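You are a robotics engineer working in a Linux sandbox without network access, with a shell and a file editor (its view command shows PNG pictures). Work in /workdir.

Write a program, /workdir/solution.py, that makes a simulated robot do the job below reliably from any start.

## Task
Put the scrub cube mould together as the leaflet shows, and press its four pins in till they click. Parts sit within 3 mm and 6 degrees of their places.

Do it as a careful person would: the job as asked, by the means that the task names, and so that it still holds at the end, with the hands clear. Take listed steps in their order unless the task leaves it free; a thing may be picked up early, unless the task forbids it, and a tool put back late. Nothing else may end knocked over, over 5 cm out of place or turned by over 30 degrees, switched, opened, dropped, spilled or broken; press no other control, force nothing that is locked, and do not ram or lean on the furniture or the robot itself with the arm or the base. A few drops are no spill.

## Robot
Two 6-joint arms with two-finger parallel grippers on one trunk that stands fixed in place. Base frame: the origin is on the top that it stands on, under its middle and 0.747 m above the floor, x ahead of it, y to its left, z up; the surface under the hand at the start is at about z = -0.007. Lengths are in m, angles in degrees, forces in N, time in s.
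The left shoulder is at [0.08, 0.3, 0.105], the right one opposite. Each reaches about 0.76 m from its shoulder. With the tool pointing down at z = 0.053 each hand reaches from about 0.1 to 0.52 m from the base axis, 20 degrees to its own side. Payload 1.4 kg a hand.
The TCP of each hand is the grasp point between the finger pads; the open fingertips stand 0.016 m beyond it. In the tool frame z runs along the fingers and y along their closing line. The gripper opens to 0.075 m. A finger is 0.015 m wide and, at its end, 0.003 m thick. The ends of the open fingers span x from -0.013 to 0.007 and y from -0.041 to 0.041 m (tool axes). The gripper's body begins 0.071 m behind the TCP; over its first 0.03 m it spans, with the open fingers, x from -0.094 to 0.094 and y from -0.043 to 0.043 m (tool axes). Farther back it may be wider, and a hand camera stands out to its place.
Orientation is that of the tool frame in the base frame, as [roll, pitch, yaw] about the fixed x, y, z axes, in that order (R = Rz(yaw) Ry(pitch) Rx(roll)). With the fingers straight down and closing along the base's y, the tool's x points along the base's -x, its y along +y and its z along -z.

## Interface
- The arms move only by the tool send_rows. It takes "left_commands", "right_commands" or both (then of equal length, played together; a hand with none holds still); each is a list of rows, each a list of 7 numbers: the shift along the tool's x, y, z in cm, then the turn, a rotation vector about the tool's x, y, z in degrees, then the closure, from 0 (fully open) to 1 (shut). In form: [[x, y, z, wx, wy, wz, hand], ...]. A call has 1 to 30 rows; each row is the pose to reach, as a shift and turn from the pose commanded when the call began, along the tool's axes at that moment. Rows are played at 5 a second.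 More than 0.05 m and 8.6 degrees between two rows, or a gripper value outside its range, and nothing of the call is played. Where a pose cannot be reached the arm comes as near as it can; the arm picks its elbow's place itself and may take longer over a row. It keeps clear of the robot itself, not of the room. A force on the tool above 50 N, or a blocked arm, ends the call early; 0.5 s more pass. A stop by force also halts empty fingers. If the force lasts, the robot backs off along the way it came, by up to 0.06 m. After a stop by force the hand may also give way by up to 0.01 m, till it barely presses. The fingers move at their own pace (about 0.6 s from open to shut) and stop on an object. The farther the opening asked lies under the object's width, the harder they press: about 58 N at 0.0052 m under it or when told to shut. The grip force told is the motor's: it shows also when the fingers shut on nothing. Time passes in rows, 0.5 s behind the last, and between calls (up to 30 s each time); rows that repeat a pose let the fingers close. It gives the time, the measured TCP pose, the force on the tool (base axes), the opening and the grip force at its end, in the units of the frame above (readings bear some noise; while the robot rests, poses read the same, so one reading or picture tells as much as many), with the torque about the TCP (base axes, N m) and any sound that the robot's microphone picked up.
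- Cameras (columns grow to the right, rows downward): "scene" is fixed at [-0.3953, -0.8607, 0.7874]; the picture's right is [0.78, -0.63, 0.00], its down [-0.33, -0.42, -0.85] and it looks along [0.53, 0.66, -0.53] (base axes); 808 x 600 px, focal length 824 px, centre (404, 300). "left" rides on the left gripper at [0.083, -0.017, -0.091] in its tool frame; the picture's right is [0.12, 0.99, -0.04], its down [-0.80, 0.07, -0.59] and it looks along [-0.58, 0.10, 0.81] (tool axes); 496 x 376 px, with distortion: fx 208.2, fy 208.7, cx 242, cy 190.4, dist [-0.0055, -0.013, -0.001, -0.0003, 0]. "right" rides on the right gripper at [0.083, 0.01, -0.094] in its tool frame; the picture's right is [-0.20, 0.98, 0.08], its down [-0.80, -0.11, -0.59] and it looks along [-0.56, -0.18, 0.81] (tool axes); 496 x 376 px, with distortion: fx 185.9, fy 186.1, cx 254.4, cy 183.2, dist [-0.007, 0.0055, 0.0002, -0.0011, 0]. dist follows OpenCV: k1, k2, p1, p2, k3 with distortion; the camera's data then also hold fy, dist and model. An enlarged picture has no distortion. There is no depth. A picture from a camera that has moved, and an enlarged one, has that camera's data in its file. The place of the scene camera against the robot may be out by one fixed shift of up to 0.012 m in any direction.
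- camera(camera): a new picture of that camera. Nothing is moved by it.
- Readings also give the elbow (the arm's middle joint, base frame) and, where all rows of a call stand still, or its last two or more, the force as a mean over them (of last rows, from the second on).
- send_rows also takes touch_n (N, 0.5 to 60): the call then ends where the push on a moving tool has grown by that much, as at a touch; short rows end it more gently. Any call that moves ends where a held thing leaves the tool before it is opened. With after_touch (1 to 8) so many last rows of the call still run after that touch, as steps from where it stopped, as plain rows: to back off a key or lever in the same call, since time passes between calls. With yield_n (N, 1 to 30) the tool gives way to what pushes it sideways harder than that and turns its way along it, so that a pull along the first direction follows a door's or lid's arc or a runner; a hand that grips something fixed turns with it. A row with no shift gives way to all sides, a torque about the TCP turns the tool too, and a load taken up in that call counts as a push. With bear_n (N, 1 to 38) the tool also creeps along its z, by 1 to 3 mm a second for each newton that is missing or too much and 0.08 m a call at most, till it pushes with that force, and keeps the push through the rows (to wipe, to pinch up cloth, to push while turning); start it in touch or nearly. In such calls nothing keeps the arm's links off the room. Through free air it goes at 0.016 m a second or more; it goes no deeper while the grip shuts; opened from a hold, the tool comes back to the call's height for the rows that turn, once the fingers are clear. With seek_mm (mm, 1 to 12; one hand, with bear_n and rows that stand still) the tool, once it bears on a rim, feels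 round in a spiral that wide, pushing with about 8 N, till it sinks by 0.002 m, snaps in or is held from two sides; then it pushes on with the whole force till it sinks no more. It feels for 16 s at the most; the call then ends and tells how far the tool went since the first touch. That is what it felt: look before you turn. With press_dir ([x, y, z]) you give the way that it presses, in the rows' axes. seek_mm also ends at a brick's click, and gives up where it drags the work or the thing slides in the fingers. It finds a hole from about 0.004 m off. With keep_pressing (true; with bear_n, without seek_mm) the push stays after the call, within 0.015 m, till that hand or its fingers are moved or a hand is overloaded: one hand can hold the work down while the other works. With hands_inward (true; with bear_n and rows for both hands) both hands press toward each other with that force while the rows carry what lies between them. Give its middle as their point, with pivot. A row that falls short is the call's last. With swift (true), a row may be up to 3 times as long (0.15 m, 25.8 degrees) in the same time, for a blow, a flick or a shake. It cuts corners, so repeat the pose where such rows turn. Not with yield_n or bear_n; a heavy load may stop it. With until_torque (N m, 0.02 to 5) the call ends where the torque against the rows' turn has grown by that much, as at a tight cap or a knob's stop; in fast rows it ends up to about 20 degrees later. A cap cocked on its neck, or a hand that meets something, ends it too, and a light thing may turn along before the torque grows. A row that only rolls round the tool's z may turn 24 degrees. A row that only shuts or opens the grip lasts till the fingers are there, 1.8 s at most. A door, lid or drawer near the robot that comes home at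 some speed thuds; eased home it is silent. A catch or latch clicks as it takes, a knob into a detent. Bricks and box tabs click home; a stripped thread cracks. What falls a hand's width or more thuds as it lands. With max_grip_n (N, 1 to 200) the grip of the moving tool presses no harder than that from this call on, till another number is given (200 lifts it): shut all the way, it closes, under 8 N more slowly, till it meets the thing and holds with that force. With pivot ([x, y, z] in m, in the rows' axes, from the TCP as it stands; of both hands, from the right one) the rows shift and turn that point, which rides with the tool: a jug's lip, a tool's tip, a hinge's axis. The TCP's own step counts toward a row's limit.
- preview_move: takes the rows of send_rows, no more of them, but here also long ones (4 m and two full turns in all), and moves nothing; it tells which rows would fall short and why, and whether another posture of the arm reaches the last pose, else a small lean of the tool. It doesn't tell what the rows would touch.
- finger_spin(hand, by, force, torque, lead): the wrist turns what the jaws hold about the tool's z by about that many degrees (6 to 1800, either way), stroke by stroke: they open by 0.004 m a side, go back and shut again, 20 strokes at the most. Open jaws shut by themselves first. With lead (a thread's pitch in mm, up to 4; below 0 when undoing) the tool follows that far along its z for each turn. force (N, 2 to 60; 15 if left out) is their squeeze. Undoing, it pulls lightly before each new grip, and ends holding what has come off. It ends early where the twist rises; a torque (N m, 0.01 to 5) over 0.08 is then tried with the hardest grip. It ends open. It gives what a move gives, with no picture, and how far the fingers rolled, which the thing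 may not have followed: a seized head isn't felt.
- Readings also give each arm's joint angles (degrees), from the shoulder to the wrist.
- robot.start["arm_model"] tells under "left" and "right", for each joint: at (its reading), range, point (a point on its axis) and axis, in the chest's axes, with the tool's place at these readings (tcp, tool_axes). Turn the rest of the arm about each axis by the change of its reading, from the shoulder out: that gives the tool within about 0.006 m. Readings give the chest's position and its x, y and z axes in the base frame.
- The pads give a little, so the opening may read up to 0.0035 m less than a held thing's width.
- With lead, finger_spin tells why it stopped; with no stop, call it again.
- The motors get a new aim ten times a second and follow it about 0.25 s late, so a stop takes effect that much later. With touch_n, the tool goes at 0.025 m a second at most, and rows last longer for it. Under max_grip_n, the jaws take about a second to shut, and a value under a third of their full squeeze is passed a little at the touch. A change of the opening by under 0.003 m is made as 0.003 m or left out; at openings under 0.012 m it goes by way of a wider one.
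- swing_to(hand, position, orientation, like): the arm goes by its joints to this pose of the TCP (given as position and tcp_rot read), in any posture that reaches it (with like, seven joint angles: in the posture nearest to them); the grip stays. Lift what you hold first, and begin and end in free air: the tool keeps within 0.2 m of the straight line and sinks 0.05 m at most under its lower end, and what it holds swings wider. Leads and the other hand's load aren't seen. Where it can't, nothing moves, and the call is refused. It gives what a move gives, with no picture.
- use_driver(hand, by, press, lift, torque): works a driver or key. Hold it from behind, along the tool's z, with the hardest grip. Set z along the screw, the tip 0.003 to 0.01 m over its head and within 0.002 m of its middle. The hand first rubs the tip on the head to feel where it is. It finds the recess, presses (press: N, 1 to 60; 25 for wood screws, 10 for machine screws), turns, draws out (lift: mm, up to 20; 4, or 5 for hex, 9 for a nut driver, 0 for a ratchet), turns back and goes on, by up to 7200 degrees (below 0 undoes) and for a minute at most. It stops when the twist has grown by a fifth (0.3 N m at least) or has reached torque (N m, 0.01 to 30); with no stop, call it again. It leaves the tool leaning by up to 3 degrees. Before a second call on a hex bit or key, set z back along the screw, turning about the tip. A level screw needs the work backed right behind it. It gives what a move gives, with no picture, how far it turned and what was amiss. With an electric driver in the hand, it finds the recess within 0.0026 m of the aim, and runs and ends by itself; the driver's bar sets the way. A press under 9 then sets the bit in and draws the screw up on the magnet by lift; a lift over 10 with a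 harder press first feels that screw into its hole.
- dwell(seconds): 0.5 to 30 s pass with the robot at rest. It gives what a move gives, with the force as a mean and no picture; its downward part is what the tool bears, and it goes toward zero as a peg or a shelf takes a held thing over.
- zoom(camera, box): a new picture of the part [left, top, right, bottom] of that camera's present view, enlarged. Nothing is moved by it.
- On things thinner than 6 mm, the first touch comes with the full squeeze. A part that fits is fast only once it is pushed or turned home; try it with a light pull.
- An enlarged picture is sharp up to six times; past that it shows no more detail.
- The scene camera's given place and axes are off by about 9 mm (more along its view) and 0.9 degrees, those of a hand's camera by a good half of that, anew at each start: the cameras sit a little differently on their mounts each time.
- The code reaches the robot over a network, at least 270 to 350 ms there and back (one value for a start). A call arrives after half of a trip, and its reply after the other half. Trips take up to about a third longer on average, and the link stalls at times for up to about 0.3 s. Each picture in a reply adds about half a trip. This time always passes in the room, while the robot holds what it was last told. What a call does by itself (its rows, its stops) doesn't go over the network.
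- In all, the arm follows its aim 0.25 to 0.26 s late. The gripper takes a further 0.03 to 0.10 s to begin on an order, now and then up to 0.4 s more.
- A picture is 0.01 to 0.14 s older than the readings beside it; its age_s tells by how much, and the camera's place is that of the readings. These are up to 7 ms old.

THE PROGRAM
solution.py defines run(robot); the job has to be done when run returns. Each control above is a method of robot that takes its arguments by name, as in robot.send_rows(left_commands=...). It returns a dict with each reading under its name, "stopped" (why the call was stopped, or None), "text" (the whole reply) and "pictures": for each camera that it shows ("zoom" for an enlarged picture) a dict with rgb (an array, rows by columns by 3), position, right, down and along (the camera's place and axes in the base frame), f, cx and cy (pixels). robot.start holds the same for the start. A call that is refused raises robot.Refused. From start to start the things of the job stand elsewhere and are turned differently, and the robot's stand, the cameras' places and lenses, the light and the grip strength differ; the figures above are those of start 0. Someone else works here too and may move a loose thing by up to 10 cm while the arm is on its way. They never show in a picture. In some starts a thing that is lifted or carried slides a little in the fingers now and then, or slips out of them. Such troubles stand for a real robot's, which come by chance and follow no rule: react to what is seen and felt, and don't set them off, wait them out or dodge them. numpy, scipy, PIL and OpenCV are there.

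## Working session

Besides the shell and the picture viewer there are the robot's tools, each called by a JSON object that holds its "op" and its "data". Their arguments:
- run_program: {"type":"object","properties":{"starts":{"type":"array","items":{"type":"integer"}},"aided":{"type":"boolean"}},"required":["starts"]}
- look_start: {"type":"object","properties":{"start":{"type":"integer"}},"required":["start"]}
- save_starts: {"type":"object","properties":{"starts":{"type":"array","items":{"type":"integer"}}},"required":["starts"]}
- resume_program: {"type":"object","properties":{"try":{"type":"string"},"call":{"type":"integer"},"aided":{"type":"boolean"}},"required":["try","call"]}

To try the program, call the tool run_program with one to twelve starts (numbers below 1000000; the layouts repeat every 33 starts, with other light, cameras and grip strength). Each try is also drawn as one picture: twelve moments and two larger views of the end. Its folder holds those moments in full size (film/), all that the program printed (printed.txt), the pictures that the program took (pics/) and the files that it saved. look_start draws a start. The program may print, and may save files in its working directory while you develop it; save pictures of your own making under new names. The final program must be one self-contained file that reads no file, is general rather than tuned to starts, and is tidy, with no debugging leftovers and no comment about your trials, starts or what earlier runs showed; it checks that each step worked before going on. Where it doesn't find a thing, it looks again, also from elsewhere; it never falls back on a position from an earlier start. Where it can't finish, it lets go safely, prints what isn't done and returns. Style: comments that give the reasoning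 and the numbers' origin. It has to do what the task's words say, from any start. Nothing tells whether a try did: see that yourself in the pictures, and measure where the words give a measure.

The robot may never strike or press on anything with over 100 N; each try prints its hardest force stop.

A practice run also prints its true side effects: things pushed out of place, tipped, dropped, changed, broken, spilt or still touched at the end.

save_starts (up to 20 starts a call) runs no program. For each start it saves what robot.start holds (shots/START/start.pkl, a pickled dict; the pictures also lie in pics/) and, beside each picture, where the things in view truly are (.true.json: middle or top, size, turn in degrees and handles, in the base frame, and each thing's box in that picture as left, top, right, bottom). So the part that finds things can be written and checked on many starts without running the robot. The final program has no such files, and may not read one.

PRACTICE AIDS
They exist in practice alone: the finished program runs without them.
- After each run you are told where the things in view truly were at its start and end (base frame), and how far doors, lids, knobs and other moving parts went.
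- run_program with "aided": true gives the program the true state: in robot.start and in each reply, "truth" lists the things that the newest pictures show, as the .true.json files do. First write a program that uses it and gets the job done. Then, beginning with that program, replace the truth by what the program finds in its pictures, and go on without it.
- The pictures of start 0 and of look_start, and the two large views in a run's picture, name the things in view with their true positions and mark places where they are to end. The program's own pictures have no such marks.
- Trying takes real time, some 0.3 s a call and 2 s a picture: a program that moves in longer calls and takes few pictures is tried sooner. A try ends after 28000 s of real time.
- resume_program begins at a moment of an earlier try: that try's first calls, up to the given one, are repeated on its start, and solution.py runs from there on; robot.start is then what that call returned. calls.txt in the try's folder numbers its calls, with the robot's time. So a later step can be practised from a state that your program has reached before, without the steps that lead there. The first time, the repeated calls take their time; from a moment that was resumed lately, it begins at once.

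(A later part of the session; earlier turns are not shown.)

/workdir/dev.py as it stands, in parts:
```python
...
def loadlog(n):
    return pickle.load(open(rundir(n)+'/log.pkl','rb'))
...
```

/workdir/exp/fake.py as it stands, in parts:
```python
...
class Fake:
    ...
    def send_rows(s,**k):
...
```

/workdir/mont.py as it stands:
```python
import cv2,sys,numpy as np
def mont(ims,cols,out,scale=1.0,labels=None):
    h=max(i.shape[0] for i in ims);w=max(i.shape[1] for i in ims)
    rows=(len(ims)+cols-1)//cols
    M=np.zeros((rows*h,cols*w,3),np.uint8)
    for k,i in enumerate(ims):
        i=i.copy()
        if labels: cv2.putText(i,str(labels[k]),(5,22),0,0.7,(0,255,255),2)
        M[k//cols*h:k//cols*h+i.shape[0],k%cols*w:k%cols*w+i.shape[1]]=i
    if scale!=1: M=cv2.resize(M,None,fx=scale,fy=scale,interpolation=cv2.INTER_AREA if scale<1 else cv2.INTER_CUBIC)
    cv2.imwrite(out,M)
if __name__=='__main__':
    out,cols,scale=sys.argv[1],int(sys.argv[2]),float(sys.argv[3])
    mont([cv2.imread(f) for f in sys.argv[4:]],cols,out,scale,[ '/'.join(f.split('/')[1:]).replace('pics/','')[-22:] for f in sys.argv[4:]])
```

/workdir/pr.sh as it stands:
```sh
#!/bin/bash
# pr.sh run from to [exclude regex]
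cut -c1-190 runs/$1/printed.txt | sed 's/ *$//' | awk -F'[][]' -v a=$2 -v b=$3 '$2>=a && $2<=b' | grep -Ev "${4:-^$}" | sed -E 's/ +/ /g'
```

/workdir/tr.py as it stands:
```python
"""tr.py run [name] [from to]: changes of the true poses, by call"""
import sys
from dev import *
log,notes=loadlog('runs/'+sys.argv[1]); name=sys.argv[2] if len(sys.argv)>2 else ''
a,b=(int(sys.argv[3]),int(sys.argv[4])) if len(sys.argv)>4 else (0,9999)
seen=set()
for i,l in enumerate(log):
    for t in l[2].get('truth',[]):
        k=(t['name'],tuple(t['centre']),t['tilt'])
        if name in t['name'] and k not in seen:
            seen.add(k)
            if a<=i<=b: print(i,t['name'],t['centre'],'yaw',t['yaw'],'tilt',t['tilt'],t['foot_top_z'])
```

```bash
cd /workdir && sed -i "s/t\['tilt'\]/t.get('tilt')/g; s/t\['yaw'\]/t.get('yaw')/g; s/t\['foot_top_z'\]/t.get('foot_top_z')/g" tr.py; ./pr.sh 021_start1 456 491 'plate' | cut -c1-100; python3 tr.py 021_start1 "locking pin" 456 492 | cut -c1-100; python3 tr.py 021_start1 "mould base" | cut -c1-100 | tail
```

```text
[456] held [ 0.65 0.02 0.68 0.13 0.11 -0.47] 0.90
[456] DELIVER -2.1
[460] held [ 0.27 0.16 1.29 0. 0.23 -0.05] 0.91
[460] mould [ 3.51 -2.52 2.94 -0.38 0.02 0.61] 0.84
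[463] held [ 0.36 0.2 1.61 -0.06 -2.03 0.15] 0.91
[463] mould [ 0.65 0.05 1.11 -0.13 -0.36 0.04] 0.71
[463] steer [ 1.01 -0.34 2.46]
[466] held [ 0.16 0.21 1.64 -0.03 -1.08 0.02] 0.92
[466] mould [-0.43 -0.28 0.4 -0. -0.13 -0.08] 0.69
[466] steer [-1.02 1.34 -2.39]
[469] held [ 0.01 0.22 1.81 -0.04 -1.07 0.08] 0.87
[469] mould [-0.03 0.32 0.05 -0.07 -0.03 0.09] 0.70
[469] steer [-0.11 -0.21 -0.66]
[472] held [ 0.67 0.01 1.11 -0.01 -0.38 0.05] 0.85
[472] mould [ 0.39 2.24 -0.19 0.13 0.17 -1.89] 0.83
[472] at [ 0.84 -0.62 3.89] [-0.9 1. 5.6]
[478] mould [-2.43 -1.38 -3.29 0.53 0.33 -0.71] 0.81
[480] mould [0.17 0.56 0.02 0.08 0.01 0.05] 0.82
[480] steer [0.12 0.06 2.84]
[482] mould [ 0.29 -0.21 -0.02 -0.07 0.02 -0.06] 0.82
[482] steer [ 0.54 -0.48 2.8 ]
[484] mould [-0.31 0.1 0.03 -0.07 0.09 -0.1 ] 0.81
[484] steer [ 0.88 -0.93 2.58]
[486] push 4 [ 3.57 -5.66 2.69] [ 4.6 -4.3 6.6] None
[487] push 8 [-4.98 5.32 -0.96] [ 1. -0.8 5.7] None
[491] mould [ 0.23 -0.27 -1.08 -0.37 0.08 0.34] 0.78
[491] rises pin [5.27] 0.33
[491] SETBACK the pin isn't to be seen in its place
457 locking pin [0.396, 0.184, 0.089] yaw -177.0 tilt 27 [0.062, 0.115]
458 locking pin [0.356, 0.086, 0.084] yaw 159.0 tilt 1 [0.06, 0.108]
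461 locking pin [0.352, 0.085, 0.053] yaw 160.0 tilt 1 [0.029, 0.077]
464 locking pin [0.351, 0.086, 0.048] yaw 160.0 tilt 1 [0.024, 0.072]
467 locking pin [0.352, 0.084, 0.05] yaw 160.0 tilt 0 [0.026, 0.074]
470 locking pin [0.358, 0.08, 0.042] yaw 160.0 tilt 2 [0.018, 0.066]
470 locking pin [0.341, -0.074, 0.029] yaw -9.0 tilt 0 [0.005, 0.053]
479 locking pin [0.358, 0.08, 0.042] yaw 160.0 tilt 1 [0.018, 0.066]
481 locking pin [0.358, 0.08, 0.042] yaw 160.0 tilt 0 [0.018, 0.066]
486 locking pin [0.36, 0.077, 0.041] yaw 160.0 tilt 8 [0.016, 0.066]
487 locking pin [0.356, 0.082, 0.037] yaw 160.0 tilt 10 [0.011, 0.062]
488 locking pin [0.356, 0.083, 0.036] yaw 160.0 tilt 11 [0.011, 0.062]
491 locking pin [0.178, -0.056, 0.029] yaw -38.0 tilt 0 [0.006, 0.053]
522 mould base [0.263, 0.014, 0.026] yaw -95.0 tilt 13 [-0.005, 0.057]
525 mould base [0.259, 0.017, 0.025] yaw -93.0 tilt 13 [-0.005, 0.054]
528 mould base [0.253, 0.019, 0.024] yaw -91.0 tilt 12 [-0.005, 0.053]
531 mould base [0.248, 0.022, 0.023] yaw -89.0 tilt 12 [-0.005, 0.051]
534 mould base [0.244, 0.024, 0.023] yaw -87.0 tilt 11 [-0.005, 0.05]
537 mould base [0.241, 0.025, 0.022] yaw -85.0 tilt 11 [-0.005, 0.05]
538 mould base [0.239, 0.025, 0.014] yaw -84.0 tilt 6 [-0.005, 0.032]
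539 mould base [0.239, 0.025, 0.013] yaw -84.0 tilt 6 [-0.005, 0.031]
540 mould base [0.238, 0.025, 0.013] yaw -84.0 tilt 6 [-0.005, 0.031]
541 mould base [0.236, 0.026, 0.005] yaw -83.0 tilt 0 [-0.003, 0.014]
```

```bash
cd /workdir && ./pr.sh 021_start14 388 400 'plate' | cut -c1-100; python3 tr.py 021_start14 "locking pin" 385 412 | cut -c1-100;  python3 - <<'EOF'
from dev import *
log,notes=loadlog('runs/021_start14')
for i in (404,405,406):
    print(np.round(log[i][1]['left_commands'],1)); r=log[i][2]; print(r['left_position'],r['left_force'],r.get('heard'),r['left_joint angles'])
print(r['text'][:700])
EOF
```

```text
[388] held [-0.7 0.03 0.27 -0.05 -0.1 -0.13] 0.95
[388] mould [-0.66 -0.13 -0.73 -0.12 0.02 -0.29] 0.93
[388] at [-0.76 0.17 5.3 ] [-2. -2.2 9.5]
[394] mould [-6.3 -1.41 1.98 0.34 0.34 -0.14] 0.85
[396] mould [-0.1 0.79 0.17 0.11 0.08 -0. ] 0.85
[396] steer [-1.22 -0.3 3.17]
[398] mould [-0.19 -0.31 -0.31 -0.05 -0.03 -0.02] 0.85
[398] steer [-0.94 -0.32 1.09]
[400] push 4 [ 0.8 0.16 -2.73] [2.2 2.2 7. ] None
386 locking pin [0.2, 0.291, 0.048] yaw 60.0 tilt 2 [0.021, 0.075]
386 locking pin [0.39, 0.125, 0.035] yaw -77.0 tilt 0 [0.008, 0.061]
389 locking pin [0.2, 0.291, 0.049] yaw 60.0 tilt 2 [0.022, 0.076]
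390 locking pin [0.199, 0.288, 0.043] yaw 78.0 tilt 10 [0.015, 0.071]
400 locking pin [0.2, 0.288, 0.042] yaw 78.0 tilt 9 [0.014, 0.07]
402 locking pin [0.199, 0.288, 0.042] yaw 80.0 tilt 9 [0.014, 0.07]
403 locking pin [0.199, 0.288, 0.042] yaw 80.0 tilt 11 [0.014, 0.07]
405 locking pin [0.198, 0.288, 0.04] yaw 80.0 tilt 10 [0.012, 0.068]
406 locking pin [0.2, 0.292, 0.035] yaw 79.0 tilt 0 [0.008, 0.061]
[[-0.2  0.1  0.2 -0.2 -0.2 -0.   1. ]
 [-0.3  0.2  0.4 -0.3 -0.3 -0.   1. ]]
[0.1992, 0.2942, 0.0843] [-0.3, -1.0, 18.6] None [-5.6, -19.5, 0.0, 130.1, 70.5, 89.9, 25.6]
[[-0.1 -0.2  0.2 -0.2 -0.2 -0.   1. ]
 [-0.2 -0.1  0.4 -0.4 -0.3 -0.   1. ]]
[0.1977, 0.2938, 0.0826] [0.3, 0.6, 21.3] None [-5.5, -19.1, 0.0, 130.4, 70.5, 89.9, 25.8]
[[-0.3 -0.2  0.4 -0.2 -0.1 -0.   1. ]
 [-0.4 -0.2  0.6 -0.4 -0.3 -0.   1. ]]
[0.1941, 0.297, 0.08] [-1.8, -2.1, -0.5] snap [-5.3, -18.6, 0.0, 130.8, 70.8, 91.3, 25.8]
time_s: 764.8
left_position: [0.1941, 0.297, 0.08]
left_tcp_rot: [177.6, -2.2, -148.9]
left_force: [-1.8, -2.1, -0.5]
left_wrist_torque: [0.15, 0.11, 0.05]
left_gripper_width: 0.0
left_grip_force: 0.0
left_joint angles: [-5.3, -18.6, 0.0, 130.8, 70.8, 91.3, 25.8]
left_elbow: [-0.0041, 0.2939, 0.3552]
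right_position: [0.1295, -0.5373, 0.2302]
right_tcp_rot: [177.7, 31.5, 102.5]
right_force: [0.2, 0.5, 0.6]
right_wrist_torque: [-0.02, -0.02, 0.03]
right_gripper_width: 0.0205
right_grip_force: 0.0
right_joint angles: [-74.6, -20.1, 0.0, 99.2, 69.3, 89.2, 2.5]
right_elbow: [0.041, -0.2321, 0.353]
left joints allow a turn about the tool's z of: [160.0, -100.0]
chest position: [0.0, -0.0, 0.1051]
```

```bash
cd /workdir && cat > solution.py <<'EOF'
def run(robot):
    def tell(tag):
        r=robot.camera(camera="scene")
        print(tag,[(t['centre'],t['tilt'],t['foot_top_z']) for t in r['truth'] if t['name']=='locking pin' and t['centre'][0]<.21],r.get('heard'))
    tell('at click')
    h='left' if robot.start['left_position'][2]<robot.start['right_position'][2] else 'right'
    for k in range(3):
        r=robot.send_rows(**{h+'_commands':[[0,0,.2,0,0,0,1],[0,0,.4,0,0,0,1]]}); print(r[h+'_force'],r[h+'_position'],r.get('heard')); tell(k)
    r=robot.send_rows(**{h+'_commands':[[0,0,-k,0,0,0,1] for k in range(1,8)]}); tell('off')
EOF
```

```text
(no output)
```

{"op": "resume_program", "data": {"try": "021_start5", "call": 536, "aided": true}}

```text
start 5: the program ran to its end; ended at 1101 s after 9 calls; force stops 0; side effects: none; picture: runs/022_start5/film.png
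truly, at the start (base frame, m): side wall middle [0.391, 0.342, 0.029], turned -96.0 degrees; side wall middle [0.436, 0.338, 0.029], turned 84.0 degrees; long divider middle [0.301, 0.352, 0.029], turned -96.0 degrees; long divider middle [0.346, 0.347, 0.029], turned -96.0 degrees; end wall middle [0.325, -0.222, 0.023], turned 89.0 degrees; end wall middle [0.375, -0.223, 0.023], turned 89.0 degrees; cross divider middle [0.172, -0.213, 0.023], turned 86.0 degrees; cross divider middle [0.219, -0.239, 0.023], turned 85.0 degrees; cross divider middle [0.278, -0.221, 0.023], turned 89.0 degrees; locking pin middle [0.283, 0.401, 0.014], turned 76.0 degrees; locking pin middle [0.268, 0.51, 0.008], turned 85.0 degrees; locking pin middle [0.175, 0.363, 0.009], turned -28.0 degrees; locking pin middle [0.243, 0.278, 0.035], turned -96.0 degrees; mould side tray middle [0.343, 0.347, 0.014], turned -96.0 degrees; mould end tray middle [0.283, -0.221, 0.009], turned -91.0 degrees; ribbon reel middle [0.57, -0.335, 0.014], turned -136.0 degrees
truly, at the end (base frame, m): side wall middle [0.372, 0.088, 0.032], turned 84.0 degrees; side wall middle [0.239, 0.101, 0.032], turned 84.0 degrees; long divider middle [0.326, 0.093, 0.032], turned -96.0 degrees; long divider middle [0.284, 0.097, 0.032], turned 84.0 degrees; end wall middle [0.315, 0.182, 0.037], turned 175.0 degrees; end wall middle [0.297, 0.008, 0.037], turned -5.0 degrees; cross divider middle [0.309, 0.137, 0.037], turned 174.0 degrees; cross divider middle [0.305, 0.095, 0.037], turned -5.0 degrees; cross divider middle [0.301, 0.053, 0.037], turned -6.0 degrees; locking pin middle [0.204, 0.017, 0.035], turned 166.0 degrees; locking pin middle [0.407, 0.173, 0.036], turned 8.0 degrees; locking pin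 middle [0.222, 0.191, 0.035], turned -25.0 degrees; locking pin middle [0.389, -0.002, 0.035], turned -57.0 degrees; mould base middle [0.305, 0.095, 0.009], turned -96.0 degrees; mould end tray middle [0.283, -0.221, 0.009], turned -91.0 degrees; mould side tray middle [0.343, 0.347, 0.014], turned -96.0 degrees
at click [([0.204, 0.017, 0.037], 1, [0.01, 0.064])] None
[1.2, -1.6, 11.2] [0.2013, 0.0022, 0.081] None
0 [([0.204, 0.017, 0.036], 1, [0.008, 0.063])] None
[0.9, -1.8, 12.7] [0.2012, 0.002, 0.0808] None
1 [([0.204, 0.017, 0.035], 0, [0.008, 0.062])] None
[0.4, 0.4, 15.4] [0.2018, 0.0024, 0.0806] None
2 [([0.204, 0.017, 0.035], 0, [0.008, 0.062])] None
off [([0.204, 0.017, 0.035], 0, [0.009, 0.062])] None
```

```bash
cd /workdir && wc -l src/*.py && cat src/a_kin.py src/b_shapes.py
```

```text
    92 src/a_kin.py
   172 src/b_shapes.py
   222 src/c_vision.py
   227 src/d_arm.py
   119 src/e_room.py
   191 src/f_find.py
   243 src/g_bench.py
    84 src/h_plan.py
   253 src/i_hands.py
   217 src/j_job.py
    47 src/z_log.py
  1867 total
"""Put the scrub cube mould together and press its four pins home.

The fits are closer than the arms' readings are true, so the hand cameras do the measuring. Edge models of the
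parts are fitted to the pictures: first the base's, from several sides, which tells how each arm errs; then each
part's before it is gripped; then the held part's and the mould's in one picture, to steer the one into the other.
Lengths are in m and angles in radians unless MM or DEG stands beside them. Poses are 4 x 4 matrices.
"""
import contextlib
import copy
import itertools
import math
from typing import NamedTuple

import cv2
import numpy as np
from numpy.linalg import inv
from scipy.optimize import least_squares
from scipy.spatial.transform import Rotation

MM, DEG = 0.001, math.pi / 180
X, Y, Z = 0, 1, 2


class Setback(Exception):
    """A step has not worked; it may on another attempt."""


# ---------------------------------------------------------------- poses

def norm(v):
    return np.linalg.norm(v, axis=-1)


def unit(v):
    return np.asarray(v, float) / np.expand_dims(norm(v) + 1e-12, -1)


def frame(axes=np.eye(3), origin=(0, 0, 0)):
    pose = np.zeros(np.broadcast_shapes(np.shape(axes)[:-2], np.shape(origin)[:-1]) + (4, 4))
    pose[..., :3, :3], pose[..., :3, 3], pose[..., 3, 3] = axes, origin, 1
    return pose


def shift(x=0.0, y=0.0, z=0.0):
    return frame(origin=np.stack(np.broadcast_arrays(x, y, z), -1))


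def turn(axis, angle):
    pose = frame(origin=np.zeros(np.shape(angle) + (3,)))
    i, j = (axis + 1) % 3, (axis + 2) % 3
    pose[..., i, i] = pose[..., j, j] = np.cos(angle)
    pose[..., j, i], pose[..., i, j] = np.sin(angle), -np.sin(angle)
    return pose


def motion(x):
    """The pose given by a shift and a rotation vector; twist is the reverse."""
    return frame(cv2.Rodrigues(np.array(x[3:6], float))[0], x[:3])


def twist(pose):
    return np.concatenate([pose[..., :3, 3], Rotation.from_matrix(pose[..., :3, :3]).as_rotvec()], -1)


def nudged(pose, x):
    """The pose shifted along the room's axes and turned about them, round its own origin; gap is the reverse."""
    return frame(motion(x)[:3, :3] @ pose[:3, :3], pose[:3, 3] + x[:3])


def gap(pose, goal):
    return twist(frame(goal[:3, :3] @ pose[:3, :3].T, goal[:3, 3] - pose[:3, 3]))


def straight(pose, goal, length, angle):
    """Poses on the straight way to the goal, no farther apart than this."""
    way = gap(pose, goal)
    count = math.ceil(max(norm(way[:3]) / length, norm(way[3:]) / angle) + 1e-6)
    return np.array([nudged(pose, way * k / count) for k in range(1, count + 1)])


def apply(pose, points):
    moved = np.asarray(points, float) @ np.swapaxes(pose[..., :3, :3], -1, -2)
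    return moved + (pose[:3, 3] if pose.ndim == 2 else pose[..., None, :3, 3])


def grid(*values):
    """Every combination of the values, one array for each argument."""
    return np.array(list(itertools.product(*values)), float).T


def yaw_of(pose):
    return math.atan2(pose[Y, X], pose[X, X])


# ---------------------------------------------------------------- the kit

# Sizes in mm of a kit of scale 1, measured on enlarged pictures; a kit's own scale is found at run time.
# Base: origin in the middle of its top, x along the grooves. Plate: origin in the middle of its foot, x along it.
BASE_HALF = (108.4, 105.4)
BASE_HEIGHT = 18.0
GROOVE_DEPTH = 10.0
CHAMFER = 1.1
GROOVES = [(-63.3, 10.7), (-20.1, 4.7), (20.1, 4.7), (63.3, 10.7)]  # middle, width
GROOVE_HALF_LENGTH = 99.0
HOLE = (83.4, 88.4)
HOLE_RADIUS = 4.4
NOTCH_DEPTH = 18.3
LEAD_IN = (1.6, 4.0)
UP_NOTCHES = [(-83.4, 11.4), (-40.2, 5.4), (0.0, 5.4), (40.2, 5.4), (83.4, 11.4)]
DOWN_NOTCHES = [(-63.3, 11.2), (-20.1, 5.2), (20.1, 5.2), (63.3, 11.2)]
EAR = (101.4, 10.0, 10.0)  # outer end, half width, height
# Pin: origin in the middle of its head, z toward the head's top. Profiles are given as (radius, z).
HEAD_RADIUS, HEAD_HALF, SHAFT_RADIUS, PIN_TIP = 9.03, 15.6, 4.0, -35.6
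PIN_HEAD = [(7.7, -HEAD_HALF), (HEAD_RADIUS, -13.8), (HEAD_RADIUS, 12.4), (7.1, HEAD_HALF)]
PIN_SHAFT = [(2.5, PIN_TIP), (SHAFT_RADIUS, -32.6), (SHAFT_RADIUS, -HEAD_HALF)]
PIN_PROUD = 10.0  # how far above its place a pin rests before it is pressed
TRAY = (116.5, 118.5, 5.0, 10.0)  # half length, half width, heights of the floor and the rim
TRAY_SLOTS = (-40.0, 3.0, 46.0, 89.0)
RACK = (-88.0, 96.0, 11.0, 29.0)  # middle, half length, half width, top
RACK_HOLES = (-75.0, -25.0, 25.0, 75.0)
# In the leaflet's order: colour, half length, thickness, height, whether the notches open upward, whether it has ears.
PLATES = {"side wall": ("purple", 98.4, 10.0, 46.2, True, False), "long divider": ("green", 98.4, 4.0, 46.2, True, False),
          "end wall": ("blue", 75.3, 10.0, 36.2, False, True), "cross divider": ("yellow", 75.3, 4.0, 36.2, False, False)}


class Shape:
    """Points along a part's edges, each with the two faces that meet there; boxes that fill it; hulls that hold it."""

    def __init__(self, name, colour, scale):
        self.name, self.colour, self.unit = name, colour, scale * MM
        self.rows, self.boxes, self.hulls = [], [], []

    def edge(self, a, b, n1, n2, convex=True, spacing=2.5):
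        a, b, n1, n2 = (np.array(v, float) for v in (a, b, n1, n2))
        n1, n2, along = unit(n1), unit(n2), unit(b - a)
        sign = -1.0 if convex else 1.0
        into1, into2 = sign * unit(n2 - n1 * (n1 @ n2)), sign * unit(n1 - n2 * (n1 @ n2))
        count = max(1, round(norm(b - a) / spacing))
        for k in range(count):
            self.rows.append([(a + (b - a) * (k + 0.5) / count) * self.unit, along, n1, n2, into1, into2])

    def prism(self, outline, half):
        """A plate with this anticlockwise x-z outline, from y = -half to half."""
        outline = np.array(outline, float)
        steps = np.roll(outline, -1, 0) - outline
        normals = [(dz, 0, -dx) for dx, dz in steps]
        for i, (x, z) in enumerate(outline):
            x2, z2 = outline[i] + steps[i]
            for side in (-1, 1):
                self.edge((x, side * half, z), (x2, side * half, z2), normals[i], (0, side, 0))
            convex = steps[i - 1][0] * steps[i][1] > steps[i - 1][1] * steps[i][0]
            self.edge((x, 0.7 - half, z), (x, half - 0.7, z), normals[i - 1], normals[i], convex, 1.0)

    def mouth(self, corners, top, spacing=2.5):
        """A chamfered opening in a top face; corners run anticlockwise round its bore."""
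        for a, b in zip(corners, np.roll(corners, -1, 0)):
            inward = unit([a[1] - b[1], b[0] - a[0], 0])
            slope = inward + (0, 0, 1)
            self.edge((*a, top - CHAMFER), (*b, top - CHAMFER), slope, inward, True, spacing)
            self.edge((*a, top) - CHAMFER * inward, (*b, top) - CHAMFER * inward, (0, 0, 1), slope, True, spacing)

    def hole(self, x, y, top):
        turn = np.linspace(0, 2 * np.pi, 20, endpoint=False)
        self.mouth(np.c_[x + HOLE_RADIUS * np.cos(turn), y + HOLE_RADIUS * np.sin(turn)], top)

    def finish(self):
        self.points, self.along, self.n1, self.n2, self.into1, self.into2 = np.reshape(self.rows, (-1, 6, 3)).swapaxes(0, 1)
        self.boxes, self.hulls = (np.reshape(boxes, (-1, 2, 3)) * self.unit for boxes in (self.boxes, self.hulls))
        return self


def base_shape(scale):
    shape = Shape("base", "white", scale)
    a, b = BASE_HALF
    for side in (-1, 1):
        shape.edge((-a, side * b, 0), (a, side * b, 0), (0, 0, 1), (0, side, 0))
        shape.edge((side * a, -b, 0), (side * a, b, 0), (0, 0, 1), (side, 0, 0))
        for other in (-1, 1):
            shape.hole(side * HOLE[0], other * HOLE[1], 0)
    for y, width in GROOVES:
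        shape.mouth(np.array([(-1, -1), (1, -1), (1, 1), (-1, 1)]) * (GROOVE_HALF_LENGTH, width / 2) + (0, y), 0, 3.5)
    shape.boxes.append([(-a, -b, -BASE_HEIGHT), (a, b, -CHAMFER)])
    shape.hulls.append([(-a, -b, -BASE_HEIGHT), (a, b, 0)])
    return shape.finish()


def plate_shape(name, scale):
    colour, half_length, thickness, height, notches_up, ears = PLATES[name]
    shape = Shape(name, colour, scale)
    half = thickness / 2
    outline, left = [(-half_length, 0)], -half_length
    boxes = [(-half_length, half_length, NOTCH_DEPTH, height)]
    for x, width in UP_NOTCHES if notches_up else DOWN_NOTCHES:
        a, b = x - width / 2, x + width / 2
        outline += [(a - LEAD_IN[0], 0), (a, LEAD_IN[1]), (a, NOTCH_DEPTH), (b, NOTCH_DEPTH), (b, LEAD_IN[1]), (b + LEAD_IN[0], 0)]
        boxes += [(left, a, LEAD_IN[1], NOTCH_DEPTH + 1), (left + LEAD_IN[0], a - LEAD_IN[0], 0, NOTCH_DEPTH)]
        left = b
    boxes += [(left, half_length, LEAD_IN[1], NOTCH_DEPTH + 1), (left + LEAD_IN[0], half_length, 0, NOTCH_DEPTH)]
    outline += [(half_length, 0), (half_length, height), (-half_length, height)]
    if notches_up:
        outline = [(x, height - z) for x, z in outline[::-1]]
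        boxes = [(a, b, height - top, height - foot) for a, b, foot, top in boxes]
    shape.prism(outline, half)
    shape.boxes = [[(a, -half, foot), (b, half, top)] for a, b, foot, top in boxes]
    shape.hulls.append([(-half_length, -half, 0), (half_length, half, height)])
    if ears:
        for a, b in ((-EAR[0], -half_length), (half_length, EAR[0])):
            shape.prism([(a, 0), (b, 0), (b, EAR[2]), (a, EAR[2])], EAR[1])
            shape.hole(math.copysign(HOLE[1], a), 0, EAR[2])
            shape.boxes.append([(a, -EAR[1], 0), (b, EAR[1], EAR[2] - CHAMFER)])
            shape.hulls.append([(a, -EAR[1], 0), (b, EAR[1], EAR[2])])
    shape.half_length, shape.thickness, shape.height = np.array([half_length, thickness, height]) * shape.unit
    return shape.finish()


def pin_shape(scale):
    shape = Shape("pin", "red", scale)
    for profile in (PIN_HEAD, PIN_SHAFT):
        rim = [(r, 0, z) for r, z in profile]
        normals = [(0, 0, -1), *[(dz, 0, -dr) for dr, dz in np.diff(profile, axis=0)], (0, 0, 1)]
        for angle in np.arange(0, 360, 10) * DEG:
            here, following = (apply(turn(Z, angle + step * DEG), rim) for step in (0, 10))
            before, after = (apply(turn(Z, angle + step * DEG), normals) for step in (-5, 5))
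            for i in range(len(rim) - (profile is PIN_SHAFT)):
                shape.edge(here[i], following[i], after[i], after[i + 1], spacing=0.7)
            for i in range(1, len(rim)):
                shape.edge(here[i - 1], here[i], before[i], after[i], spacing=0.7)
    shape.boxes += [[(-x, -y, -14), (x, y, 12.4)] for x, y in ((6.2, 6.2), (8, 3.5), (3.5, 8))]
    shape.hulls += [[(-r, -r, foot), (r, r, HEAD_HALF)] for r, foot in ((8.5, -HEAD_HALF), (SHAFT_RADIUS, PIN_TIP))]
    shape.thickness = 2 * HEAD_RADIUS * shape.unit
    return shape.finish()


def tray_shape(scale):
    """The tray of the long plates, with its rim, their holders and the pins' rack; x runs along the plates."""
    shape = Shape("tray", None, scale)
    a, b, floor, rim = TRAY
    shape.hulls = [[(-a, -b, 0), (a, b, floor)], [(-RACK[1], RACK[0] - RACK[2], 0), (RACK[1], RACK[0] + RACK[2], RACK[3])],
                   [(-a, -b, 0), (a, 4 - b, rim)], [(-a, b - 4, 0), (a, b, rim)],
                   [(-a, -b, 0), (4 - a, b, rim)], [(a - 4, -b, 0), (a, b, rim)]]
    shape.hulls += [[(x - 7, y - 8, 0), (x + 7, y + 8, 18)] for x in (-42, 42) for y in TRAY_SLOTS]
    shape.boxes = shape.hulls[1:2]
    return shape.finish()


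def fingertips_shape(width):
    """The ends of the two fingers as their own camera sees them, in the tool's frame."""
    shape = Shape("fingertips", "black", 1.0)
    for side in (-1, 1):
        y = side * width / 2 / MM
        shape.edge((7, y + side * 3.2, 14.5), (7, y + side * 6.8, -6), (1, 0, 0), (0, side, 0.15), spacing=1.5)
        shape.edge((7, y + side, 16), (7, y + side * 2, 16), (1, 0, 0), (0, 0, 1), spacing=0.2)
        shape.edge((5, y, 15.5), (-3, y, 15.5), (0, -side, 0), (0, 0, 1), spacing=1.0)
        shape.edge((-6.3, y, 13), (-21.7, y, -6), (0, -side, 0), (-1, 0, 1), spacing=1.7)
    return shape.finish()


class Part(NamedTuple):
    shape: Shape
    pose: np.ndarray


def hulls_of(parts):
    return [(part.pose, low, high) for part in parts for low, high in part.shape.hulls]
```

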